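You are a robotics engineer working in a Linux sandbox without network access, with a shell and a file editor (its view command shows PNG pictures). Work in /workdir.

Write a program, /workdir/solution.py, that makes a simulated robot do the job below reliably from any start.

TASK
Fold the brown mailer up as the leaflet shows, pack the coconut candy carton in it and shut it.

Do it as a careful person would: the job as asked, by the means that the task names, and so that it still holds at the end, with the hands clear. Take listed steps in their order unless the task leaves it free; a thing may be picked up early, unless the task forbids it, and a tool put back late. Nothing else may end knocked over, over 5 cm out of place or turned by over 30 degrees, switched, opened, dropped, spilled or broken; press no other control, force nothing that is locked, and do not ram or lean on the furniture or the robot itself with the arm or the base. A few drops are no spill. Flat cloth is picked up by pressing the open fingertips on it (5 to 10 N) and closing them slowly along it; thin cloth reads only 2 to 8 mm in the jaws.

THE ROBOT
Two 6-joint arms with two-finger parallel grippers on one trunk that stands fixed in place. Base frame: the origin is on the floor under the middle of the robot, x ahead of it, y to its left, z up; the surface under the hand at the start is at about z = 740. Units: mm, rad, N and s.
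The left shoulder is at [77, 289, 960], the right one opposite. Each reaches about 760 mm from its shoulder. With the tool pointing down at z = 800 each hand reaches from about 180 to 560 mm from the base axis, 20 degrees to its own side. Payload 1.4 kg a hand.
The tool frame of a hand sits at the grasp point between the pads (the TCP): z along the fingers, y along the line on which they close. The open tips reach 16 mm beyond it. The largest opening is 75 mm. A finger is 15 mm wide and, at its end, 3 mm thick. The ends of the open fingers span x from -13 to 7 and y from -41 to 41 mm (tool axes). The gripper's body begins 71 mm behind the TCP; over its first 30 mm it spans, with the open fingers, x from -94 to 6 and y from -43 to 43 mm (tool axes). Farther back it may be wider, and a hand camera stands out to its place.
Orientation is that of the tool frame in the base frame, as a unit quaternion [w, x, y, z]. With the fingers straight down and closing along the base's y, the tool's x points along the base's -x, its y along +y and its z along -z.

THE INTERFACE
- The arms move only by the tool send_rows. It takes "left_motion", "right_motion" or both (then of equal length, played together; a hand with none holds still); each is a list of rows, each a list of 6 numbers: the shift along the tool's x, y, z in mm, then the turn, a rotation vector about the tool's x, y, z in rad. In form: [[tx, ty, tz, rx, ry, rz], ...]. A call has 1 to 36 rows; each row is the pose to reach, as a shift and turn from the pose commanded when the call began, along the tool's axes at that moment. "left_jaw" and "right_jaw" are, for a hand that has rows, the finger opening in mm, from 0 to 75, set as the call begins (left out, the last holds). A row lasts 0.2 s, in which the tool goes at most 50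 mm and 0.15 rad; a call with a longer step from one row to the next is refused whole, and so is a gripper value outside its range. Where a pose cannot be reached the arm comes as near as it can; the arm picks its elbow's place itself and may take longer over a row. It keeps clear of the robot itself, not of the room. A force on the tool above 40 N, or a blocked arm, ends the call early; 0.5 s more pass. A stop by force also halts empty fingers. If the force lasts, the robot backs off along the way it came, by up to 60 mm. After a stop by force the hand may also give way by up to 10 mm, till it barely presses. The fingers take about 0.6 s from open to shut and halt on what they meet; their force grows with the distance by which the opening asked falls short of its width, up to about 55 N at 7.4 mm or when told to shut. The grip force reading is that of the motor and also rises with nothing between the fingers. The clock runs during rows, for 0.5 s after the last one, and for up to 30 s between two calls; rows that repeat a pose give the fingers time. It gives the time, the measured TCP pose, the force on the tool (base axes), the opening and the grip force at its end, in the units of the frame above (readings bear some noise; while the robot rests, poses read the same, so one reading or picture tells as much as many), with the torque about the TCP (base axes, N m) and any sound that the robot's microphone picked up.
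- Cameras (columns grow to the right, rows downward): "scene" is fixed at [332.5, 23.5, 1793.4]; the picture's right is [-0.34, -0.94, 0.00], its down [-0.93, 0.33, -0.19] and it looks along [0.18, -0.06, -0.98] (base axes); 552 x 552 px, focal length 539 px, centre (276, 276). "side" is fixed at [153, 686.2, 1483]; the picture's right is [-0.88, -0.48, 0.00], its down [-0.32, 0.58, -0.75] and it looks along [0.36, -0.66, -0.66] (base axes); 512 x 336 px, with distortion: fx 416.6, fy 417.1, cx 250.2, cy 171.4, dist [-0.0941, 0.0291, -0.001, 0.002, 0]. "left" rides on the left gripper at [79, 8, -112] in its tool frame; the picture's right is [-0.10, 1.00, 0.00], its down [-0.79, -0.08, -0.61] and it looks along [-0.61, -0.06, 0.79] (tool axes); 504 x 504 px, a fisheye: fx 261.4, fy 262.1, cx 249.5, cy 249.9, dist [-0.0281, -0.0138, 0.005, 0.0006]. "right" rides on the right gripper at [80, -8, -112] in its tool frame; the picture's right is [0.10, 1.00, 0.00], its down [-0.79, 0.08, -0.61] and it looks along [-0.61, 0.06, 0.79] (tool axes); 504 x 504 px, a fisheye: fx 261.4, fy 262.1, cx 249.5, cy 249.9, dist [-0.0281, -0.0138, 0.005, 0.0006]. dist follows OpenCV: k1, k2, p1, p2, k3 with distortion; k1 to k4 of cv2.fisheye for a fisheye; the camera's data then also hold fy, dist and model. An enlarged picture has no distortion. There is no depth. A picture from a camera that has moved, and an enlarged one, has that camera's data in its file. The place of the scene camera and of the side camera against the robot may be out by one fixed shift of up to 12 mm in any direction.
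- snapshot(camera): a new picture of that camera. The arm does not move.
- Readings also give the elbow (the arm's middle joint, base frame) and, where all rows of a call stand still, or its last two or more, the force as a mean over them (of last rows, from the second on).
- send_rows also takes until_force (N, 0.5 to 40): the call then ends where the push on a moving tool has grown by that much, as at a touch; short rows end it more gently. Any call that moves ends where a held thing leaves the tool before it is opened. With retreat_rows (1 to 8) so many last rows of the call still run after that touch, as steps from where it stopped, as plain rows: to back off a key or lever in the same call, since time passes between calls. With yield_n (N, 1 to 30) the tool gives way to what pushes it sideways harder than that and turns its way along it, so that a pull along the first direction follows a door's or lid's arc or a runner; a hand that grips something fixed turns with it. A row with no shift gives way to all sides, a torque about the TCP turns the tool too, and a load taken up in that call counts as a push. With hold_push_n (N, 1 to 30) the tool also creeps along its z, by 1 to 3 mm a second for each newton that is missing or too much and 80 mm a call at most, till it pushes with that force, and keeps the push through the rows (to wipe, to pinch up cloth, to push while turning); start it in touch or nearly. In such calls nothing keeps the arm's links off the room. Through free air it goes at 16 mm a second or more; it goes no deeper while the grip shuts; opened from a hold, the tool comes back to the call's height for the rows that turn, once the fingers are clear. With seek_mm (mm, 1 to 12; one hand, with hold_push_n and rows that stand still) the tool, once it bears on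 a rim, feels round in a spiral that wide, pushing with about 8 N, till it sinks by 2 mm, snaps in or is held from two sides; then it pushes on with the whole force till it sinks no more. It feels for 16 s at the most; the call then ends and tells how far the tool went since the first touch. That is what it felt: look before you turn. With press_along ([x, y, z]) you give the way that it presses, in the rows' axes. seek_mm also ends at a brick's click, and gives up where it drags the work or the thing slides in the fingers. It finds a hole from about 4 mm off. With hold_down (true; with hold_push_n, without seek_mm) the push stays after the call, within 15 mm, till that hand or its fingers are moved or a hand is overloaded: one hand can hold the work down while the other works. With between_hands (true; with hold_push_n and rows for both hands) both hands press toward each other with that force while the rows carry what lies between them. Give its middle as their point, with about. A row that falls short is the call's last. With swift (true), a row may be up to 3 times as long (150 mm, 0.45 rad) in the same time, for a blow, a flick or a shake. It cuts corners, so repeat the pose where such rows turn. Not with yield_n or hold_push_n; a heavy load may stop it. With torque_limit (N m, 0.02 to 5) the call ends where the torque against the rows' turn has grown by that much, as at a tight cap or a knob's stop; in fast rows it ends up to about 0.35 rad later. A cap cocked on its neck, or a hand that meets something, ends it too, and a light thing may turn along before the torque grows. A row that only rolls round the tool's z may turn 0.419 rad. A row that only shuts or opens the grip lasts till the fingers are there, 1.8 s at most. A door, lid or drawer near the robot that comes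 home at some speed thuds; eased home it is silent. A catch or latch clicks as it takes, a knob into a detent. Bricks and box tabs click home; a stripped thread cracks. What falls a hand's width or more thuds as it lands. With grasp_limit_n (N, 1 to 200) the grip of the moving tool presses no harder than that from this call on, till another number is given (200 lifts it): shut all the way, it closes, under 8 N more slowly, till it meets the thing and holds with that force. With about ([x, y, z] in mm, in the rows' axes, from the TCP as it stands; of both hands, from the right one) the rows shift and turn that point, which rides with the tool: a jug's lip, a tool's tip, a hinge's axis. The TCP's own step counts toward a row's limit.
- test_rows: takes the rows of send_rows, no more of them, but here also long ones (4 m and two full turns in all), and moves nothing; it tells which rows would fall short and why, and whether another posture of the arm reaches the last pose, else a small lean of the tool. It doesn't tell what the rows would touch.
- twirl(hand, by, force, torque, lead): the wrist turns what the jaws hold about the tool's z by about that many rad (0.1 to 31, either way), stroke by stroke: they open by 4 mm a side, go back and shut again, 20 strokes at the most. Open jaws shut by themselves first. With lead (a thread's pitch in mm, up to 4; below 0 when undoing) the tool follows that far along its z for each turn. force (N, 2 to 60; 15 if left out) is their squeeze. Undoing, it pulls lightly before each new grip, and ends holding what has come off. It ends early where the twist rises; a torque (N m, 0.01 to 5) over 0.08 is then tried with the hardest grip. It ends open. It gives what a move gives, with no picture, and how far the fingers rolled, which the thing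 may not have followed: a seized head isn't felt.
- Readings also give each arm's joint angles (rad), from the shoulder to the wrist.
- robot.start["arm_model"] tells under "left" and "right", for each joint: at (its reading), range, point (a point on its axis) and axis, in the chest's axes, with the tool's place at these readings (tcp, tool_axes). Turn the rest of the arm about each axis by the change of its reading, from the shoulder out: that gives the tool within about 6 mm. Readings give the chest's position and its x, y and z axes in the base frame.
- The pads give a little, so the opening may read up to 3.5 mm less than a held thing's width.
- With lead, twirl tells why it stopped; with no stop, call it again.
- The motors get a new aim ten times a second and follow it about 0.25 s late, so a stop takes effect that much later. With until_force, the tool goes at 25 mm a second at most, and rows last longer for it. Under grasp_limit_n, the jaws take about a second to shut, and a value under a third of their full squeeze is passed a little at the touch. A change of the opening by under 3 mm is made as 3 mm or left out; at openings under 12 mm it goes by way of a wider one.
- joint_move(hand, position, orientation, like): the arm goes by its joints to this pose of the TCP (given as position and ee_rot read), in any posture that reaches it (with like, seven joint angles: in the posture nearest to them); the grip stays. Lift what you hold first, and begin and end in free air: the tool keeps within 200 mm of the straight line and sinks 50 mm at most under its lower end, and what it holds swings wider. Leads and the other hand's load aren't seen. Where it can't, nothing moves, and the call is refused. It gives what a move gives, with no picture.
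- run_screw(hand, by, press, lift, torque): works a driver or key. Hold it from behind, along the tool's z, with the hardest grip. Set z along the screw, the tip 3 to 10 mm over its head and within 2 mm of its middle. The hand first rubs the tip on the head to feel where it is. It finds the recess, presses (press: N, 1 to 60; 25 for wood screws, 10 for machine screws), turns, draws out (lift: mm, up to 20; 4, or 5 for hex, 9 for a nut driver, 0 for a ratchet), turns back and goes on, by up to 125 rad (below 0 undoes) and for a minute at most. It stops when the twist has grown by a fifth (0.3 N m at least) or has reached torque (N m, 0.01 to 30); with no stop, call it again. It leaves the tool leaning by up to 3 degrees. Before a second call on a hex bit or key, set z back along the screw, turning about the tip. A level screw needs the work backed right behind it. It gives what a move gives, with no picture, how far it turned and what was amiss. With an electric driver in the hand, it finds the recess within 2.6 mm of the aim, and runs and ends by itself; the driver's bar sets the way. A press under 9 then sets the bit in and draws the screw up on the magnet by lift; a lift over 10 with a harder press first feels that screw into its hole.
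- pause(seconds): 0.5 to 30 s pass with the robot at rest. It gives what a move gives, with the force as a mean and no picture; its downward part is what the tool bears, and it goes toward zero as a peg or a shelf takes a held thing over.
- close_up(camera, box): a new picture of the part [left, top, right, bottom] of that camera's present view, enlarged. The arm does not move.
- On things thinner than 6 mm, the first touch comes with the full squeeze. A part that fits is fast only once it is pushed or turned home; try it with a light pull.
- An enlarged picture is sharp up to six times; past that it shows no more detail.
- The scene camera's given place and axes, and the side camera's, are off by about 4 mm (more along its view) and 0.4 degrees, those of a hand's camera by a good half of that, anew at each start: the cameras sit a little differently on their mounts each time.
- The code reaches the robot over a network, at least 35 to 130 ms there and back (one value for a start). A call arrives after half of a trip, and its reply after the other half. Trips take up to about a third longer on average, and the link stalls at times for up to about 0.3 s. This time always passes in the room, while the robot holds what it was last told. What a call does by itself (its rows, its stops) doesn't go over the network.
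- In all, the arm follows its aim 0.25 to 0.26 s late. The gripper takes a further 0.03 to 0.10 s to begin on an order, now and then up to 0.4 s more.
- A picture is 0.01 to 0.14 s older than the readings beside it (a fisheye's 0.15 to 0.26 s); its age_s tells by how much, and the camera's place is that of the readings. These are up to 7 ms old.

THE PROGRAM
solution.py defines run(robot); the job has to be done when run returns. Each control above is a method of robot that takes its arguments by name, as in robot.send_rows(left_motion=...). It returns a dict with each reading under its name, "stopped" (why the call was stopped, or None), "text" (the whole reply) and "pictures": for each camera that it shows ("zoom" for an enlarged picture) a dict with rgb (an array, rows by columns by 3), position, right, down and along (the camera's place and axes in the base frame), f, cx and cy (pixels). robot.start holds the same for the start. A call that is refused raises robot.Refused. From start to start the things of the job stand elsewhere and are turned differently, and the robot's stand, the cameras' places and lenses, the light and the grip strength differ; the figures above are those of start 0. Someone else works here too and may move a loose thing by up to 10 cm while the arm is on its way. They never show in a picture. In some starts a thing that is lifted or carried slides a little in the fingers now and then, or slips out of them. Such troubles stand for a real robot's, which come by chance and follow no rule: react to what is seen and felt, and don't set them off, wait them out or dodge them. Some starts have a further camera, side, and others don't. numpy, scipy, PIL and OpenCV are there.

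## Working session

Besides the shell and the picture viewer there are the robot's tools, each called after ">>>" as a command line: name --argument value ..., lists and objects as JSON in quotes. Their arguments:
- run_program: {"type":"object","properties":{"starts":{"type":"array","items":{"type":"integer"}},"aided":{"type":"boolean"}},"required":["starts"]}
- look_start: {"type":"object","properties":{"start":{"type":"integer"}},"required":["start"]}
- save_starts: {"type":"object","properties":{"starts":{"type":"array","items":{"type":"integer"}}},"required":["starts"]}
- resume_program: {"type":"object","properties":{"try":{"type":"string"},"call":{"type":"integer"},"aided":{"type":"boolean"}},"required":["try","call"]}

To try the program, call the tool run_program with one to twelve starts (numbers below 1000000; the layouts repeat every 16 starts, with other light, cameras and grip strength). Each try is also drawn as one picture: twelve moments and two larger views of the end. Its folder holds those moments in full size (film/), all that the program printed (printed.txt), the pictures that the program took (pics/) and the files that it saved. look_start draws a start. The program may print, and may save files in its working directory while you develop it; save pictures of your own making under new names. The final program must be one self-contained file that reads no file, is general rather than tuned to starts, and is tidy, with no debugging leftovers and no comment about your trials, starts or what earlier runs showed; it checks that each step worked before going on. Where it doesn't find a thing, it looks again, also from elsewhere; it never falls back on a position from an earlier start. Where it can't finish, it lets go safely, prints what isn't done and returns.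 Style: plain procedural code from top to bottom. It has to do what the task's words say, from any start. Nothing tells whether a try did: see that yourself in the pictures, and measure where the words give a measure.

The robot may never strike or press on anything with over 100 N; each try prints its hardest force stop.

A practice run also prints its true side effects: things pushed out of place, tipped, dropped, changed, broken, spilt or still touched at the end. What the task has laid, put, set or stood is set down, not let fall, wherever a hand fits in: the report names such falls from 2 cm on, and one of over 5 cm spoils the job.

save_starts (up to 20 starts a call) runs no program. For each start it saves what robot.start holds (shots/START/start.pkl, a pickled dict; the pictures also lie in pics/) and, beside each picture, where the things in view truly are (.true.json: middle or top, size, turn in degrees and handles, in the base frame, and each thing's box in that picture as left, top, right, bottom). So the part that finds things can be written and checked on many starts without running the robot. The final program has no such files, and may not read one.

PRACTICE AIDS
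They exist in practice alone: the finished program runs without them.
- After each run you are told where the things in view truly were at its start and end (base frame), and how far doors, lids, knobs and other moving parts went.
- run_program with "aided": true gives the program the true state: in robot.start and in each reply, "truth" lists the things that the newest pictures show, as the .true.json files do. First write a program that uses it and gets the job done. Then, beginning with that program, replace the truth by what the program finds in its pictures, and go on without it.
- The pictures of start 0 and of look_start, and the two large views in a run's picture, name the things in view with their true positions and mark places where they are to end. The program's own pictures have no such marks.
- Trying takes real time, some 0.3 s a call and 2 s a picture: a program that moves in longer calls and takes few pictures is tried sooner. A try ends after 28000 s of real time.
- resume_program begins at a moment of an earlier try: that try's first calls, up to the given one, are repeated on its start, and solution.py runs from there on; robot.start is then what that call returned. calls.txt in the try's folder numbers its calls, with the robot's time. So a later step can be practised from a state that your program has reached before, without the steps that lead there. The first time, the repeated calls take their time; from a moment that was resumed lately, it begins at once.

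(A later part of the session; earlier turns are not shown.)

>>> run_program --starts '[0]' --aided true

```text
start 0: the program ran to its end; ended at 1 s after 11 calls; force stops 0; side effects: none; picture: runs/002_start0/film.png
truly, at the start (base frame, mm): brown mailer middle [446.0, 54.0, 741.0], turned -34.0 degrees; coconut candy carton middle [342.0, -154.0, 756.0], turned 0.0 degrees; brown mailer inside top [448.0, 58.0, 743.0], turned -34.0 degrees; brown mailer left wall top middle [317.0, 141.0, 741.0], turned to 0.0 degrees (shut 90.0, open 0.0); brown mailer left outer wall middle [344.0, 123.0, 741.0], turned to -0.0 degrees (shut 90.0, open 0.0); brown mailer left inner wall middle [291.0, 158.0, 741.0], turned to 0.0 degrees (shut 90.0, open 0.0); brown mailer left front ear middle [301.0, 47.0, 741.0], turned to -0.0 degrees (shut 90.0, open 0.0); brown mailer left back ear middle [398.0, 191.0, 741.0], turned to 0.0 degrees (shut 90.0, open 0.0); brown mailer front wall middle [397.0, -18.0, 741.0], turned to 0.0 degrees (shut 90.0, open 0.0); brown mailer back wall middle [495.0, 128.0, 741.0], turned to -0.0 degrees (shut 90.0, open 0.0); brown mailer left lid wing middle [458.0, 258.0, 741.0], turned to 0.0 degrees (shut 90.0, open 0.0); brown mailer right front ear middle [494.0, -82.0, 741.0], turned to -0.0 degrees (shut 90.0, open 0.0); brown mailer lid middle [543.0, 199.0, 741.0], turned to -0.0 degrees (shut 90.0, open 0.0); brown mailer right outer wall middle [548.0, -14.0, 741.0], turned to -0.0 degrees (shut 90.0, open 0.0); brown mailer right back ear middle [591.0, 62.0, 741.0], turned to 0.0 degrees (shut 90.0, open 0.0); brown mailer right wall top middle [574.0, -32.0, 741.0], turned to 0.0 degrees (shut 90.0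, open 0.0)
truly, at the end (base frame, mm): brown mailer middle [446.0, 54.0, 741.0], turned -34.0 degrees; coconut candy carton middle [342.0, -154.0, 756.0], turned 0.0 degrees; brown mailer inside top [448.0, 58.0, 743.0], turned -34.0 degrees; brown mailer left wall top middle [317.0, 141.0, 741.0], turned to 0.0 degrees (shut 90.0, open 0.0); brown mailer left outer wall middle [344.0, 123.0, 741.0], turned to -0.0 degrees (shut 90.0, open 0.0); brown mailer left inner wall middle [291.0, 158.0, 741.0], turned to 0.0 degrees (shut 90.0, open 0.0); brown mailer left front ear middle [301.0, 47.0, 741.0], turned to -0.0 degrees (shut 90.0, open 0.0); brown mailer left back ear middle [398.0, 191.0, 741.0], turned to 0.0 degrees (shut 90.0, open 0.0); brown mailer front wall middle [397.0, -18.0, 741.0], turned to 0.0 degrees (shut 90.0, open 0.0); brown mailer back wall middle [495.0, 128.0, 741.0], turned to -0.0 degrees (shut 90.0, open 0.0); brown mailer left lid wing middle [458.0, 258.0, 741.0], turned to 0.0 degrees (shut 90.0, open 0.0); brown mailer right front ear middle [494.0, -82.0, 741.0], turned to -0.0 degrees (shut 90.0, open 0.0); brown mailer lid middle [543.0, 199.0, 741.0], turned to -0.0 degrees (shut 90.0, open 0.0); brown mailer right outer wall middle [548.0, -14.0, 741.0], turned to -0.0 degrees (shut 90.0, open 0.0); brown mailer right back ear middle [591.0, 62.0, 741.0], turned to 0.0 degrees (shut 90.0, open 0.0); brown mailer right wall top middle [574.0, -32.0, 741.0], turned to 0.0 degrees (shut 90.0, open 0.0)
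truly, parts that move: brown mailer left wall top turns from 90 (shut) to 0 (open) degrees: 0 at the start, 0 to 0 on the way, 0 at the end; brown mailer left outer wall turns from 90 (shut) to 0 (open) degrees: -0 at the start, -0 to -0 on the way, -0 at the end; brown mailer left inner wall turns from 90 (shut) to 0 (open) degrees: 0 at the start, 0 to 0 on the way, 0 at the end; brown mailer left front ear turns from 90 (shut) to 0 (open) degrees: -0 at the start, -0 to -0 on the way, -0 at the end; brown mailer left back ear turns from 90 (shut) to 0 (open) degrees: 0 at the start, 0 to 0 on the way, 0 at the end; brown mailer front wall turns from 90 (shut) to 0 (open) degrees: 0 at the start, 0 to 0 on the way, 0 at the end; brown mailer back wall turns from 90 (shut) to 0 (open) degrees: -0 at the start, -0 to -0 on the way, -0 at the end; brown mailer left lid wing turns from 90 (shut) to 0 (open) degrees: 0 at the start, 0 to 0 on the way, 0 at the end
 552, 3)}
{'position': array([ 332.5,   23.5, 1793.4]), 'right': array([-0.336 , -0.9419,  0.    ]), 'down': array([-0.9254,  0.3301, -0.1863]), 'along': array([ 0.1754, -0.0626, -0.9825]), 'f': 3308.4, 'cx': 895.5, 'cy': 1692.8, 'age_s': 0.116, 'rgb': (552, 552, 3)}
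{'position': array([ 332.5,   23.5, 1793.4]), 'right': array([-0.336 , -0.9419,  0.    ]), 'down': array([-0.9254,  0.3301, -0.1863]), 'along': array([ 0.1754, -0.0626, -0.9825]), 'f': 3308.4, 'cx': 466.1, 'cy': 1692.8, 'age_s': 0.13, 'rgb': (552, 552, 3)}
{'position': array([ 332.5,   23.5, 1793.4]), 'right': array([-0.336 , -0.9419,  0.    ]), 'down': array([-0.9254,  0.3301, -0.1863]), 'along': array([ 0.1754, -0.0626, -0.9825]), 'f': 3308.4, 'cx': 1202.1, 'cy': 1248.1, 'age_s': 0.133, 'rgb': (552, 552, 3)}
{'position': array([ 332.5,   23.5, 1793.4]), 'right': array([-0.336 , -0.9419,  0.    ]), 'down': array([-0.9254,  0.3301, -0.1863]), 'along': array([ 0.1754, -0.0626, -0.9825]), 'f': 3722.0, 'cx': 869.4, 'cy': 1542.2, 'age_s': 0.116, 'rgb': (552, 552, 3)}
{'position': array([ 332.5,   23.5, 1793.4]), 'right': array([-0.336 , -0.9419,  0.    ]), 'down': array([-0.9254,  0.3301, -0.1863]), 'along': array([ 0.1754, -0.0626, -0.9825]), 'f': 3722.0, 'cx': 420.9, 'cy': 1714.7, 'age_s': 0.119, 'rgb': (552, 552, 3)}
{'position': array([ 332.5,   23.5, 1793.4]), 'right': array([-0.336 , -0.9419,  0.    ]), 'down': array([-0.9254,  0.3301, -0.1863]), 'along': array([ 0.1754, -0.0626, -0.9825]), 'f': 3503.0, 'cx': 1175.4, 'cy': 1078.0, 'age_s': 0.112, 'rgb': (552, 552, 3)}
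{'position': array([ 332.5,   23.5, 1793.4]), 'right': array([-0.336 , -0.9419,  0.    ]), 'down': array([-0.9254,  0.3301, -0.1863]), 'along': array([ 0.1754, -0.0626, -0.9825]), 'f': 3970.1, 'cx': 817.0, 'cy': 1350.6, 'age_s': 0.115, 'rgb': (552, 552, 3)}
{'position': array([ 332.5,   23.5, 1793.4]), 'right': array([-0.336 , -0.9419,  0.    ]), 'down': array([-0.9254,  0.3301, -0.1863]), 'along': array([ 0.1754, -0.0626, -0.9825]), 'f': 3722.0, 'cx': 386.4, 'cy': 1438.7, 'age_s': 0.118, 'rgb': (552, 552, 3)}
{'position': array([ 332.5,   23.5, 1793.4]), 'right': array([-0.336 , -0.9419,  0.    ]), 'down': array([-0.9254,  0.3301, -0.1863]), 'along': array([ 0.1754, -0.0626, -0.9825]), 'f': 1191.0, 'cx': 421.7, 'cy': 167.8, 'age_s': 0.111, 'rgb': (552, 552, 3)}
dict_keys(['stopped', 'text', '2.21 times; it has an f, cx and cy of its own', 'truth', 'pictures'])
2.21 times; it has an f, cx and cy of its own
['Refused', 'start']
```

```bash
cd /workdir; ls -R runs | head -70; cat runs/002_start0/calls.txt
```

```text
runs:
002_start0

runs/002_start0:
calls.txt
film
film.png
pics
printed.txt
solution.py

runs/002_start0/film:
00_0s.png
01_0s.png
02_0s.png
03_0s.png
04_0s.png
05_0s.png
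06_1s.png
07_1s.png
08_1s.png
09_1s.png
10_1s.png
11_1s.png

runs/002_start0/pics:
000_left.json
000_left.png
000_right.json
000_right.png
000_scene.json
000_scene.png
000_side.json
000_side.png
001_zoom.json
001_zoom.png
002_zoom.json
002_zoom.png
003_zoom.json
003_zoom.png
004_zoom.json
004_zoom.png
005_zoom.json
005_zoom.png
006_zoom.json
006_zoom.png
007_zoom.json
007_zoom.png
008_zoom.json
008_zoom.png
009_zoom.json
009_zoom.png
010_zoom.json
010_zoom.png
011_zoom.json
011_zoom.png
1 0.1 s close_up
2 0.2 s close_up
3 0.2 s close_up
4 0.3 s close_up
5 0.4 s close_up
6 0.4 s close_up
7 0.5 s close_up
8 0.6 s close_up
9 0.6 s close_up
10 0.7 s close_up
11 0.8 s close_up
```

```bash
cd /workdir; python3 -c "
from PIL import Image
W=Image.new('RGB',(552*3,552*3))
for i in range(9):
    W.paste(Image.open(f'runs/002_start0/pics/{i+2:03d}_zoom.png'),(552*(i%3),552*(i//3)))
W.save('v/leaf.png')
"
```

```text
(no output)
```

View /workdir/v/leaf.png

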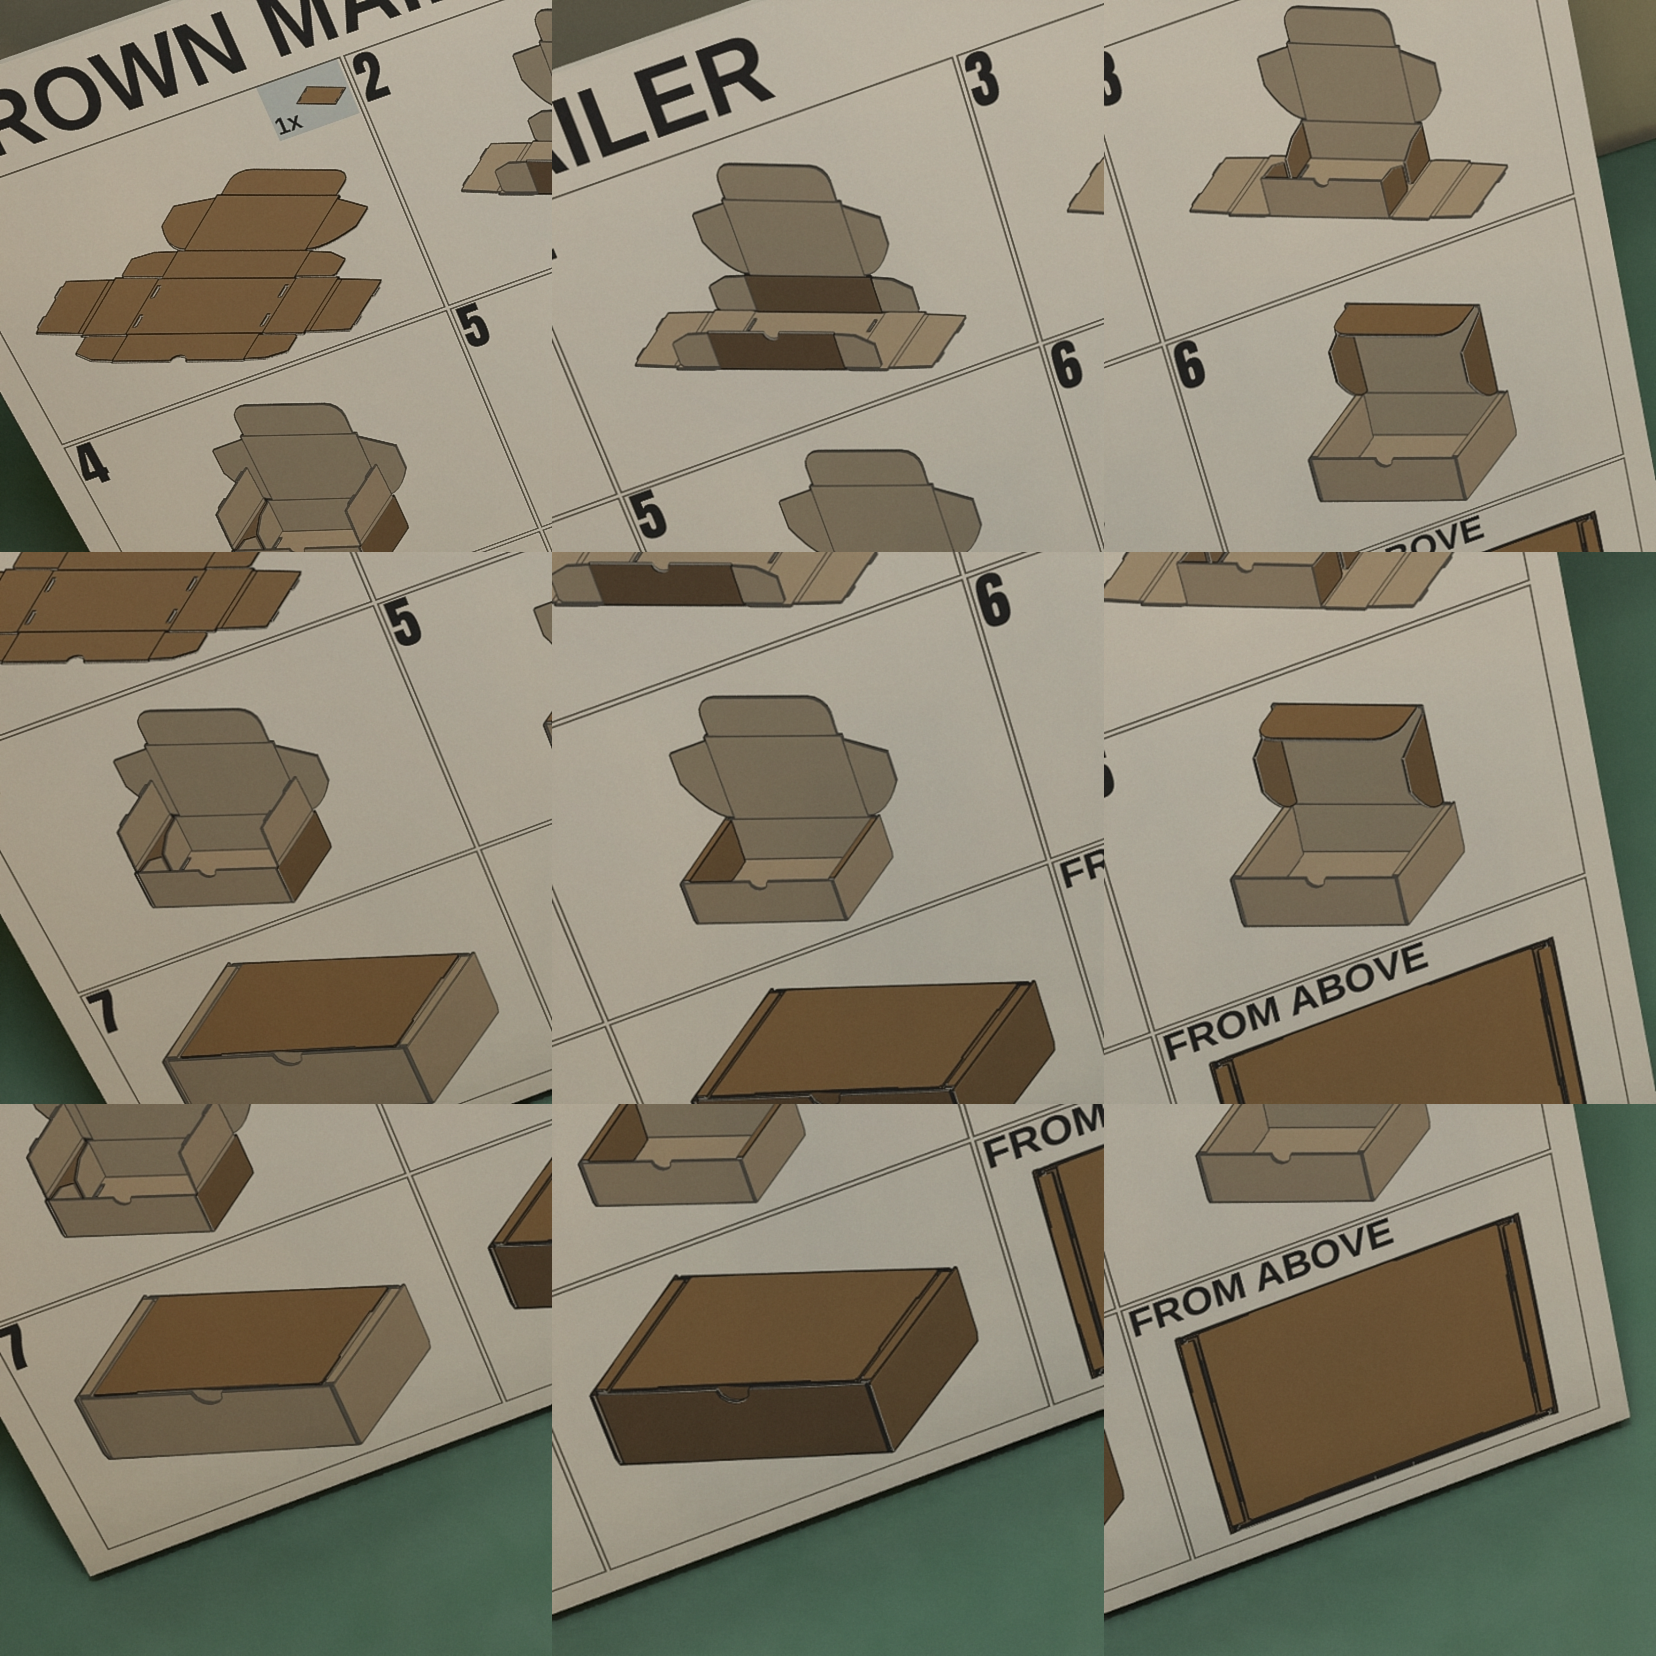

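View /workdir/runs/002_start0/film.png

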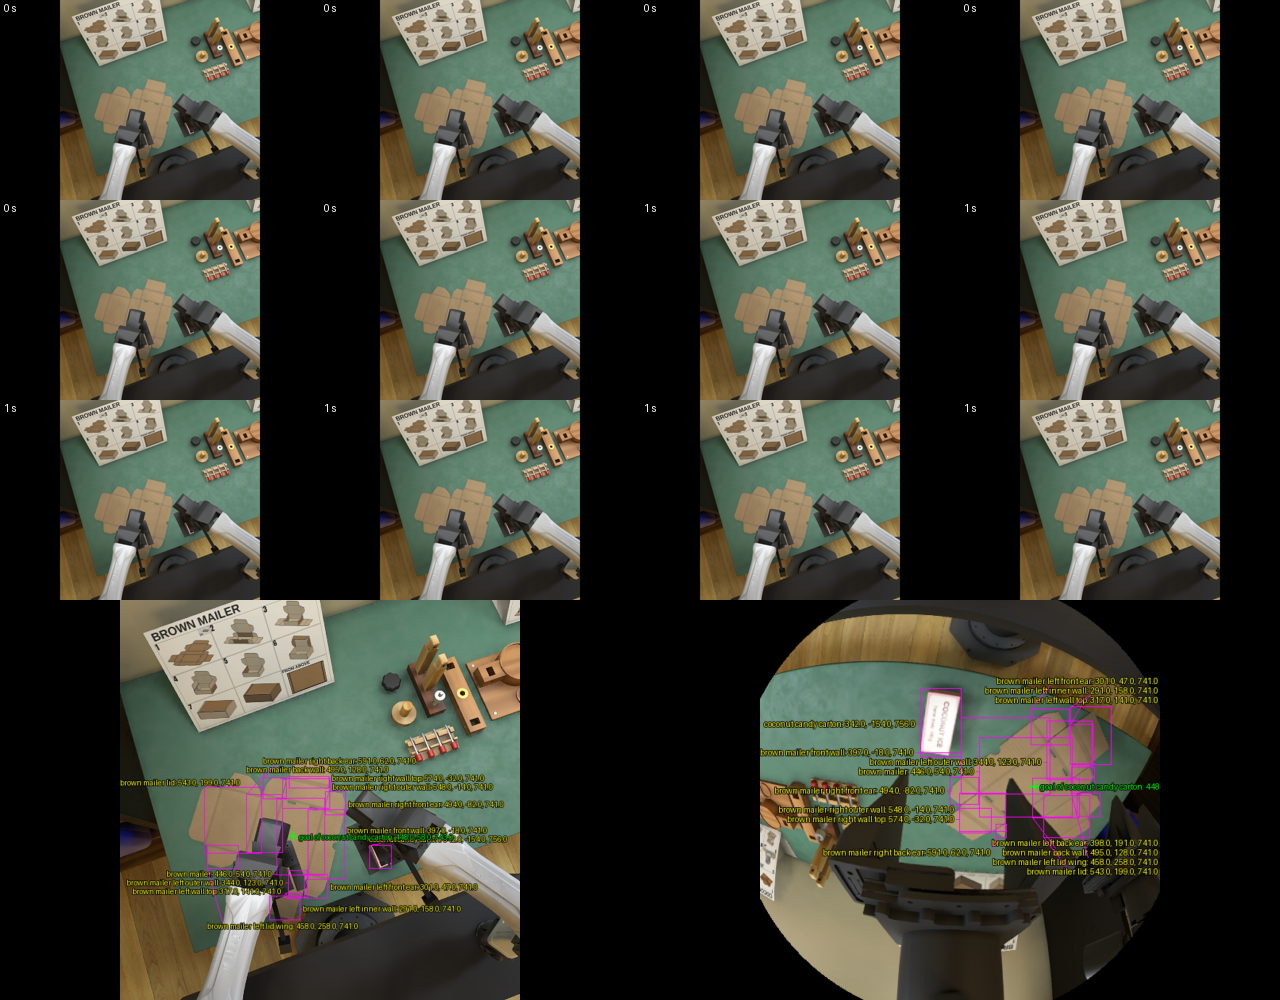

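```bash
cd /workdir; python3 -c "
import json,glob,numpy as np
from collections import defaultdict
acc=defaultdict(lambda: defaultdict(list))
for i in range(16):
    th={}
    for f in glob.glob(f'shots/{i}/pics/*.true.json'):
        for t in json.load(open(f))['things']: th[t['name']]=t
    m=th['brown mailer']; c=np.array(m['centre']); 
    # refine yaw
    a=np.radians(m['yaw']); R=np.array([[np.cos(a),-np.sin(a),0],[np.sin(a),np.cos(a),0],[0,0,1]])
    for n,t in th.items():
        if n.startswith('brown mailer '):
            for k in ('centre','pivot','top'):
                if k in t: acc[n][k].append(R.T@(np.array(t[k])-c))
            if 'handles' in t: acc[n]['h'].append(R.T@(np.array(t['handles'][0])-c))
            if 'axis' in t: acc[n]['axis'].append(R.T@np.array(t['axis']))
            if 'shut_open' in t: acc[n]['so'].append(t['shut_open'])
for n in sorted(acc):
    print(n[13:], {k:np.round(np.mean(v,0),1).tolist() for k,v in acc[n].items()}, len(acc[n]['centre']))
"
```

```text
back wall {'centre': [0.1, 88.3, 0.0], 'pivot': [0.1, 58.9, 0.0], 'axis': [1.0, -0.0, 0.0], 'so': [90.0, 0.0]} 15
front wall {'centre': [-0.1, -87.7, 0.0], 'pivot': [0.1, -59.1, 0.0], 'axis': [-1.0, 0.0, 0.0], 'so': [90.0, 0.0]} 14
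inside {'top': [-0.0, 4.0, 2.0]} 0
left back ear {'centre': [-116.1, 86.7, 0.0], 'pivot': [-89.9, 88.7, 0.0], 'h': [-137.1, 82.7, 0.0], 'axis': [0.0, 1.0, 0.0], 'so': [90.0, 0.0]} 14
left front ear {'centre': [-116.0, -86.7, 0.0], 'pivot': [-89.8, -88.7, 0.0], 'h': [-136.9, -82.6, 0.0], 'axis': [0.0, 1.0, 0.0], 'so': [90.0, 0.0]} 15
left inner wall {'centre': [-186.6, -0.0, 0.0], 'pivot': [-158.2, 0.0, 0.0], 'h': [-207.4, 0.1, 0.0], 'axis': [0.0, 1.0, 0.0], 'so': [90.0, 0.0]} 14
left lid wing {'centre': [-103.5, 175.7, 0.0], 'pivot': [-82.1, 172.9, 0.0], 'h': [-123.2, 187.9, 0.0], 'axis': [0.0, 1.0, 0.0], 'so': [90.0, 0.0]} 9
left outer wall {'centre': [-122.7, 0.1, 0.0], 'pivot': [-93.3, -0.0, 0.0], 'axis': [0.0, 1.0, 0.0], 'so': [90.0, 0.0]} 14
left wall top {'centre': [-154.9, -0.0, 0.0], 'pivot': [-151.4, -0.0, 0.0], 'axis': [0.0, 1.0, 0.0], 'so': [90.0, 0.0]} 14
lid {'centre': [-0.0, 174.6, 0.0], 'pivot': [0.0, 117.1, 0.0], 'axis': [1.0, -0.0, 0.0], 'so': [90.0, 0.0]} 9
right back ear {'centre': [116.1, 86.6, 0.0], 'pivot': [89.9, 88.7, 0.0], 'h': [136.9, 82.7, 0.0], 'axis': [-0.0, -1.0, 0.0], 'so': [90.0, 0.0]} 11
right front ear {'centre': [116.1, -86.6, 0.0], 'pivot': [89.8, -88.7, 0.0], 'h': [136.8, -82.8, 0.0], 'axis': [-0.0, -1.0, 0.0], 'so': [90.0, 0.0]} 13
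right inner wall {'centre': [186.6, -0.3, 0.0], 'pivot': [158.0, -0.4, 0.0], 'h': [207.5, -0.3, 0.0], 'axis': [0.0, -1.0, 0.0], 'so': [90.0, 0.0]} 5
right lid wing {'centre': [103.1, 175.7, 0.0], 'pivot': [81.8, 172.7, 0.0], 'h': [123.0, 188.3, 0.0], 'axis': [0.0, -1.0, 0.0], 'so': [90.0, 0.0]} 2
right outer wall {'centre': [122.4, -0.1, 0.0], 'pivot': [93.2, -0.1, 0.0], 'axis': [-0.0, -1.0, 0.0], 'so': [90.0, 0.0]} 14
right wall top {'centre': [154.9, -0.1, 0.0], 'pivot': [151.3, -0.1, 0.0], 'axis': [-0.0, -1.0, 0.0], 'so': [90.0, 0.0]} 12
tuck flap {'centre': [-1.8, 257.2, 0.0], 'pivot': [-1.5, 231.5, 0.0], 'h': [-1.9, 274.7, 0.0], 'axis': [1.0, 0.0, 0.0], 'so': [90.0, 0.0]} 2
```

```bash
cd /workdir; cat > solution.py <<'EOF'
def run(robot):
    import numpy as np
    r = robot.close_up(camera="scene", box=[150,200,400,450])
    for b in ([150,310,280,440],[270,290,400,420],[180,200,310,330],[270,200,400,330]):
        r = robot.close_up(camera="scene", box=b)
    print([t['name'] for t in r['truth']] if isinstance(r['truth'],list) else r['truth'])
    r = robot.send_rows(left_motion=[[0,0,0,0,0,0]]*2, left_jaw=0)
    print(r['text']); print(r.keys())
    r = robot.pause(seconds=0.5)
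    print(r['text']); print(r.keys())
    r = robot.test_rows(left_motion=[[0,0,500,0,0,0]]*2)
    print(r['text']); print(r.keys())
    r = robot.snapshot(camera='left')
    print(r['text']); print(r.keys())
EOF
```

```text
(no output)
```

>>> run_program --starts '[4]' --aided true

```text
start 4: the program ran to its end; ended at 3 s after 9 calls; force stops 0; side effects: none; picture: runs/003_start4/film.png
truly, at the start (base frame, mm): brown mailer middle [486.0, 28.0, 741.0], turned 13.0 degrees; coconut candy carton middle [567.0, -205.0, 756.0], turned -117.0 degrees; brown mailer inside top [485.0, 32.0, 743.0], turned 13.0 degrees; cross pin middle [561.0, -404.0, 754.0], turned -90.0 degrees; cross pin middle [561.0, -368.0, 754.0], turned -90.0 degrees; brown mailer tuck flap middle [426.0, 278.0, 741.0], turned to -0.0 degrees (shut 90.0, open 0.0); cross pin middle [561.0, -332.0, 754.0], turned -90.0 degrees; pin rest middle [560.0, -350.0, 749.0], turned -90.0 degrees; cross pin middle [561.0, -296.0, 754.0], turned -90.0 degrees; brown mailer left lid wing middle [344.0, 175.0, 741.0], turned to 0.0 degrees (shut 90.0, open 0.0); cross beam middle [665.0, -480.0, 756.0], turned 0.0 degrees; brown mailer lid middle [445.0, 198.0, 741.0], turned to -0.0 degrees (shut 90.0, open 0.0); press spindle middle [665.0, -395.0, 788.0], turned 0.0 degrees; brown mailer right lid wing middle [545.0, 223.0, 741.0], turned to 0.0 degrees (shut 90.0, open 0.0); pine upright middle [720.0, -395.0, 831.0], turned -90.0 degrees
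truly, at the end (base frame, mm): brown mailer middle [486.0, 28.0, 741.0], turned 13.0 degrees; coconut candy carton middle [567.0, -205.0, 756.0], turned -117.0 degrees; brown mailer inside top [485.0, 32.0, 743.0], turned 13.0 degrees; cross pin middle [561.0, -404.0, 754.0], turned -90.0 degrees; cross pin middle [561.0, -368.0, 754.0], turned -90.0 degrees; brown mailer tuck flap middle [426.0, 278.0, 741.0], turned to -0.0 degrees (shut 90.0, open 0.0); cross pin middle [561.0, -332.0, 754.0], turned -90.0 degrees; pin rest middle [560.0, -350.0, 749.0], turned -90.0 degrees; cross pin middle [561.0, -296.0, 754.0], turned -90.0 degrees; brown mailer left lid wing middle [344.0, 175.0, 741.0], turned to 0.0 degrees (shut 90.0, open 0.0); cross beam middle [665.0, -480.0, 756.0], turned 0.0 degrees; brown mailer lid middle [445.0, 198.0, 741.0], turned to -0.0 degrees (shut 90.0, open 0.0); press spindle middle [665.0, -395.0, 788.0], turned 0.0 degrees; brown mailer right lid wing middle [545.0, 223.0, 741.0], turned to 0.0 degrees (shut 90.0, open 0.0); pine upright middle [720.0, -395.0, 831.0], turned -90.0 degrees
truly, parts that move: brown mailer tuck flap turns from 90 (shut) to 0 (open) degrees: -0 at the start, -0 to -0 on the way, -0 at the end; brown mailer left lid wing turns from 90 (shut) to 0 (open) degrees: 0 at the start, 0 to 0 on the way, 0 at the end; brown mailer lid turns from 90 (shut) to 0 (open) degrees: -0 at the start, -0 to -0 on the way, -0 at the end; brown mailer right lid wing turns from 90 (shut) to 0 (open) degrees: 0 at the start, 0 to 0 on the way, 0 at the end
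grip_force: 38.9
left_joint angles: [-0.527, 0.101, 0.0, 1.595, 1.456, 1.58, -0.513]
left_elbow: [100.1, 323.0, 1222.9]
right_position: [314.3, -540.4, 951.7]
right_ee_rot: [0.007, 0.007, 1.0, -0.005]
right_wrist_force: [-1.1, -0.4, -0.6]
right_mean force: [0.06, -0.09, 0.1]
right_wrist_torque: [0.0, 0.01, -0.03]
right_finger_gap: 74.9
right_grip_force: 0.0
right_joint angles: [-0.681, 0.417, 0.0, 1.428, 1.279, 1.569, -0.667]
right_elbow: [158.9, -380.0, 1201.0]
left joints allow a turn about the tool's z of: [1.571, -2.793]
chest position: [0.1, -0.1, 959.9]
chest axes: [[1.0, 0.0, 0.0], [0.0, 1.0, 0.0], [0.0, 0.0, 1.0]]
dict_keys(['stopped', 'text', 'time', 'left_position', 'left_ee_rot', 'left_wrist_force', 'left_mean force', 'left_wrist_torque', 'left_finger_gap', 'left_grip_force', 'left_joint angles', 'left_elbow', 'right_position', 'right_ee_rot', 'right_wrist_force', 'right_mean force', 'right_wrist_torque', 'right_finger_gap', 'right_grip_force', 'right_joint angles', 'right_elbow', "left joints allow a turn about the tool's z of", 'chest position', 'chest axes', 'truth', 'pictures'])
time: 2.8
left_position: [269.8, 449.0, 1012.1]
left_ee_rot: [-0.006, -0.007, 1.0, 0.002]
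left_wrist_force: [0.0, 0.2, 0.4]
left_mean force: [0.24, 0.09, -0.15]
left_wrist_torque: [-0.02, 0.03, 0.02]
left_finger_gap: 0.0
left_grip_force: 39.3
left_joint angles: [-0.527, 0.101, 0.0, 1.595, 1.456, 1.58, -0.513]
left_elbow: [100.1, 323.0, 1222.9]
right_position: [314.3, -540.4, 951.7]
right_ee_rot: [0.007, 0.007, 1.0, -0.005]
right_wrist_force: [-0.3, 1.8, 0.4]
right_mean force: [-0.01, 0.14, 0.29]
right_wrist_torque: [0.04, 0.01, -0.02]
right_finger_gap: 74.9
right_grip_force: 0.1
right_joint angles: [-0.681, 0.417, 0.0, 1.428, 1.279, 1.569, -0.667]
right_elbow: [158.9, -380.0, 1201.0]
chest position: [0.1, -0.1, 959.9]
chest axes: [[1.0, 0.0, 0.0], [0.0, 1.0, 0.0], [0.0, 0.0, 1.0]]
dict_keys(['stopped', 'text', 'time', 'left_position', 'left_ee_rot', 'left_wrist_force', 'left_mean force', 'left_wrist_torque', 'left_finger_gap', 'left_grip_force', 'left_joint angles', 'left_elbow', 'right_position', 'right_ee_rot', 'right_wrist_force', 'right_mean force', 'right_wrist_torque', 'right_finger_gap', 'right_grip_force', 'right_joint angles', 'right_elbow', 'chest position', 'chest axes', 'truth', 'pictures'])
every row is in reach
dict_keys(['stopped', 'text', 'every row is in reach', 'truth', 'pictures'])
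taken
dict_keys(['stopped', 'text', 'taken', 'truth', 'pictures'])
```

```bash
cd /workdir; ls runs; head -40 runs/003_start4/printed.txt; ls runs/003_start4/pics; python3 -c "
from PIL import Image
W=Image.new('RGB',(552*3,552*2))
for i in range(5):
    W.paste(Image.open(f'runs/003_start4/pics/{i+1:03d}_zoom.png'),(552*(i%3),552*(i//3)))
import glob
W.paste(Image.open(sorted(glob.glob('runs/003_start4/pics/*left.png'))[-1]),(1104,552))
W.save('v/a.png')
"
```

```text
002_start0
003_start4
['brown mailer', 'coconut candy carton', 'brown mailer inside', 'cross pin', 'cross pin', 'brown mailer tuck flap', 'cross pin', 'pin rest', 'cross pin', 'brown mailer left lid wing', 'cross beam', 'brown mailer lid', 'press spindle', 'brown mailer right lid wing', 'pine upright']
time: 1.8
left_position: [269.8, 449.0, 1012.1]
left_ee_rot: [-0.006, -0.007, 1.0, 0.002]
left_wrist_force: [1.1, 0.4, 0.4]
left_mean force: [-0.16, -0.04, -0.07]
left_wrist_torque: [-0.02, 0.0, 0.01]
left_finger_gap: 0.0
left_grip_force: 38.9
left_joint angles: [-0.527, 0.101, 0.0, 1.595, 1.456, 1.58, -0.513]
left_elbow: [100.1, 323.0, 1222.9]
right_position: [314.3, -540.4, 951.7]
right_ee_rot: [0.007, 0.007, 1.0, -0.005]
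right_wrist_force: [-1.1, -0.4, -0.6]
right_mean force: [0.06, -0.09, 0.1]
right_wrist_torque: [0.0, 0.01, -0.03]
right_finger_gap: 74.9
right_grip_force: 0.0
right_joint angles: [-0.681, 0.417, 0.0, 1.428, 1.279, 1.569, -0.667]
right_elbow: [158.9, -380.0, 1201.0]
left joints allow a turn about the tool's z of: [1.571, -2.793]
chest position: [0.1, -0.1, 959.9]
chest axes: [[1.0, 0.0, 0.0], [0.0, 1.0, 0.0], [0.0, 0.0, 1.0]]
dict_keys(['stopped', 'text', 'time', 'left_position', 'left_ee_rot', 'left_wrist_force', 'left_mean force', 'left_wrist_torque', 'left_finger_gap', 'left_grip_force', 'left_joint angles', 'left_elbow', 'right_position', 'right_ee_rot', 'right_wrist_force', 'right_mean force', 'right_wrist_torque', 'right_finger_gap', 'right_grip_force', 'right_joint angles', 'right_elbow', "left joints allow a turn about the tool's z of", 'chest position', 'chest axes', 'truth', 'pictures'])
time: 2.8
left_position: [269.8, 449.0, 1012.1]
left_ee_rot: [-0.006, -0.007, 1.0, 0.002]
left_wrist_force: [0.0, 0.2, 0.4]
left_mean force: [0.24, 0.09, -0.15]
left_wrist_torque: [-0.02, 0.03, 0.02]
left_finger_gap: 0.0
left_grip_force: 39.3
left_joint angles: [-0.527, 0.101, 0.0, 1.595, 1.456, 1.58, -0.513]
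left_elbow: [100.1, 323.0, 1222.9]
right_position: [314.3, -540.4, 951.7]
right_ee_rot: [0.007, 0.007, 1.0, -0.005]
right_wrist_force: [-0.3, 1.8, 0.4]
right_mean force: [-0.01, 0.14, 0.29]
right_wrist_torque: [0.04, 0.01, -0.02]
right_finger_gap: 74.9
000_left.json
000_left.png
000_right.json
000_right.png
000_scene.json
000_scene.png
000_side.json
000_side.png
001_zoom.json
001_zoom.png
002_zoom.json
002_zoom.png
003_zoom.json
003_zoom.png
004_zoom.json
004_zoom.png
005_zoom.json
005_zoom.png
009_left.json
009_left.png
```

View /workdir/v/a.png

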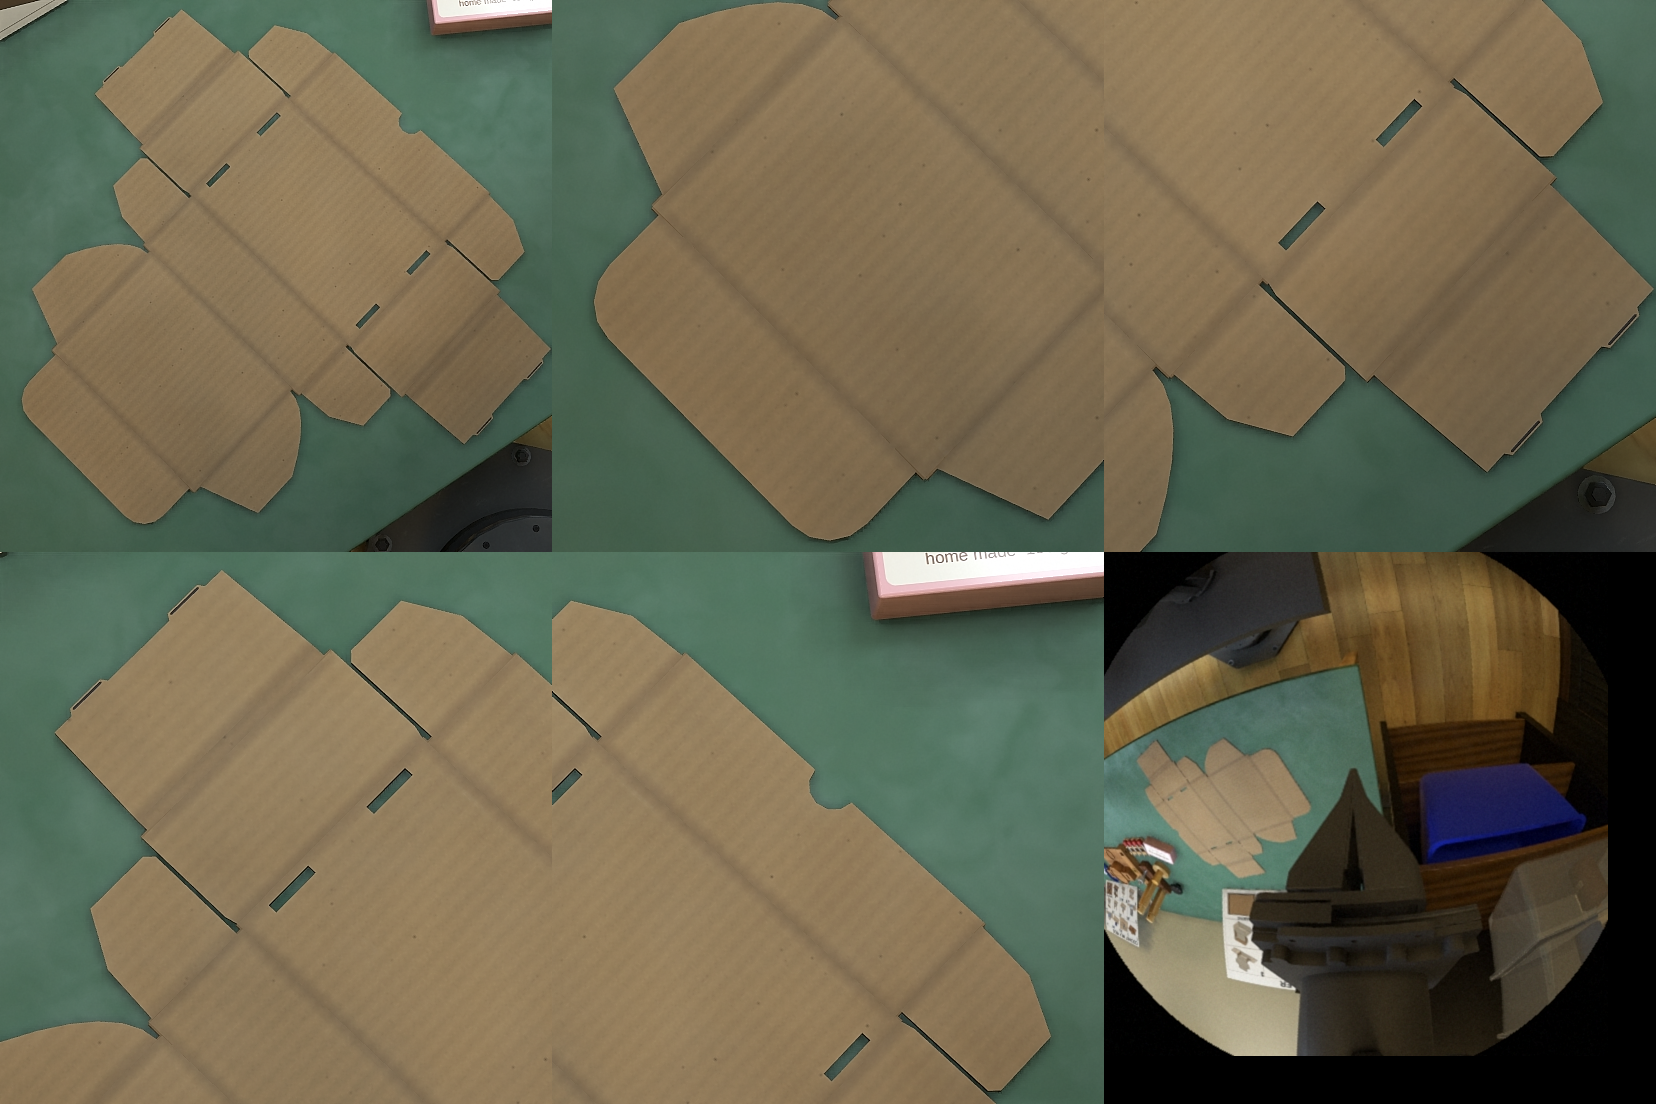

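```bash
cd /workdir; cat > rect0.py <<'EOF'
import json,numpy as np,cv2
from PIL import Image
def load(p):
    c=json.load(open(p+'.json')); c['rgb']=np.array(Image.open(p+'.png').convert('RGB')); return c
def proj(c,P):
    d=P-np.array(c['position']); z=d@np.array(c['along'])
    return np.stack([c['cx']+c['f']*(d@np.array(c['right']))/z, c['cy']+c['f']*(d@np.array(c['down']))/z],-1)
S=3
X,Y=np.meshgrid(np.arange(-240*S,240*S)/S,np.arange(300*S,-140*S,-1)/S)
import sys
ox,oy,a,z=[float(v) for v in sys.argv[1:5]]; a=np.radians(a)
P=np.stack([ox+X*np.cos(a)-Y*np.sin(a),oy+X*np.sin(a)+Y*np.cos(a),X*0+z],-1)
out=np.zeros(X.shape+(3,),np.uint8)
for i in range(1,6):
    c=load(f'runs/003_start4/pics/{i:03d}_zoom'); uv=proj(c,P).astype(np.float32)-0.5
    im=cv2.remap(c['rgb'],uv[...,0],uv[...,1],cv2.INTER_LINEAR)
    ok=(uv>1).all(-1)&(uv<550).all(-1); out[ok]=im[ok]
Image.fromarray(out).save('v/rect.png')
f=out.astype(np.float32); s=cv2.GaussianBlur((f[...,0]-f[...,1])/(f.sum(-1)+1),(0,0),0.7)
m=(s>-0.03).astype(np.uint8)
cs,h=cv2.findContours(m,cv2.RETR_CCOMP,cv2.CHAIN_APPROX_NONE)
cs=sorted(cs,key=cv2.contourArea,reverse=True)
for c in cs[:8]:
    p=cv2.approxPolyDP(c,1.6,True)[:,0].astype(float)
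    if cv2.contourArea(c)<300: continue
    print(np.round(np.stack([p[:,0]/S-240,300-p[:,1]/S],1),1).tolist())
EOF
python3 rect0.py 486 28 13 743
```

```text
[[53.0, 283.0], [45.0, 284.7], [-66.3, 284.0], [-74.0, 282.3], [-80.7, 278.0], [-86.3, 269.0], [-87.7, 261.7], [-87.3, 235.0], [-88.3, 233.3], [-90.7, 233.3], [-92.7, 232.0], [-93.0, 226.0], [-140.0, 208.3], [-140.3, 207.3], [-140.0, 169.3], [-127.0, 147.3], [-116.0, 133.7], [-107.0, 126.3], [-99.7, 122.7], [-93.3, 121.7], [-92.0, 120.3], [-92.7, 119.7], [-98.3, 119.3], [-101.0, 116.3], [-128.3, 114.3], [-151.0, 101.7], [-153.0, 100.0], [-153.3, 98.3], [-153.0, 68.0], [-149.0, 63.7], [-101.7, 64.0], [-100.0, 63.7], [-99.7, 62.7], [-102.0, 61.3], [-112.0, 62.7], [-159.7, 62.0], [-160.7, 58.3], [-162.7, 57.7], [-220.7, 54.3], [-221.7, 53.3], [-221.7, 44.0], [-224.3, 41.3], [-224.7, 35.0], [-224.3, 22.7], [-221.3, 20.0], [-221.0, -17.3], [-224.0, -20.3], [-224.0, -38.7], [-221.0, -41.3], [-220.7, -51.7], [-160.3, -54.3], [-159.0, -58.3], [-114.3, -58.3], [-114.3, -59.3], [-148.3, -60.0], [-152.0, -64.3], [-152.0, -92.7], [-151.3, -97.0], [-127.0, -110.3], [-99.0, -112.0], [-97.3, -114.0], [-19.7, -113.3], [-18.3, -112.0], [-17.3, -108.0], [-13.0, -103.7], [-8.3, -102.3], [-2.7, -103.7], [1.3, -107.7], [3.3, -113.0], [80.7, -112.3], [83.3, -110.0], [111.0, -108.0], [135.3, -94.0], [135.0, -61.3], [130.3, -57.3], [82.3, -57.7], [81.7, -57.0], [82.3, -55.7], [85.0, -55.0], [90.7, -56.7], [142.3, -55.3], [142.3, -52.3], [143.7, -51.3], [203.3, -48.0], [203.7, -37.7], [206.3, -35.3], [206.3, -16.7], [203.3, -13.7], [203.0, 23.3], [206.0, 26.0], [206.0, 44.3], [203.0, 47.3], [202.7, 57.3], [142.7, 60.3], [141.7, 61.3], [141.0, 64.3], [89.0, 64.0], [84.7, 62.7], [81.3, 63.3], [80.7, 64.3], [81.3, 65.3], [130.7, 66.0], [134.3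, 70.0], [134.3, 100.3], [133.7, 102.7], [109.3, 116.0], [82.0, 117.7], [78.7, 121.0], [73.3, 121.0], [72.7, 121.7], [73.3, 122.7], [79.7, 123.7], [87.7, 127.7], [95.0, 133.7], [104.3, 144.3], [117.3, 165.7], [120.0, 171.3], [119.7, 209.7], [116.0, 211.7], [72.3, 227.0], [72.0, 232.7], [70.3, 234.3], [67.0, 234.7], [66.3, 236.7], [66.3, 263.3], [64.7, 271.0], [60.7, 277.3]]
[[62.0, 300.0], [239.7, 132.3], [239.7, 300.0]]
[[-87.7, 300.0], [-240.0, 300.0], [-240.0, 65.0], [-235.0, 85.0], [-235.7, 85.7], [-222.3, 139.7], [-220.3, 152.0], [-218.0, 159.0], [-218.0, 163.7], [-216.3, 165.3], [-213.0, 177.7]]
[[239.7, -24.3], [121.3, -139.7], [239.7, -139.7]]
[[-240.0, -31.3], [-240.0, -139.7], [-143.7, -139.7]]
[[75.3, 46.7], [78.3, 46.7], [79.0, 46.0], [79.3, 24.7], [78.0, 22.3], [75.0, 23.0], [74.7, 46.0]]
[[-96.0, 45.3], [-93.3, 45.0], [-92.7, 43.0], [-92.7, 22.7], [-94.0, 21.0], [-96.3, 21.0], [-97.0, 22.0], [-97.3, 44.3]]
[[-96.0, -16.3], [-93.7, -16.3], [-92.3, -18.0], [-92.3, -39.7], [-93.7, -40.7], [-95.7, -40.7], [-96.7, -39.7], [-97.0, -20.0]]
```

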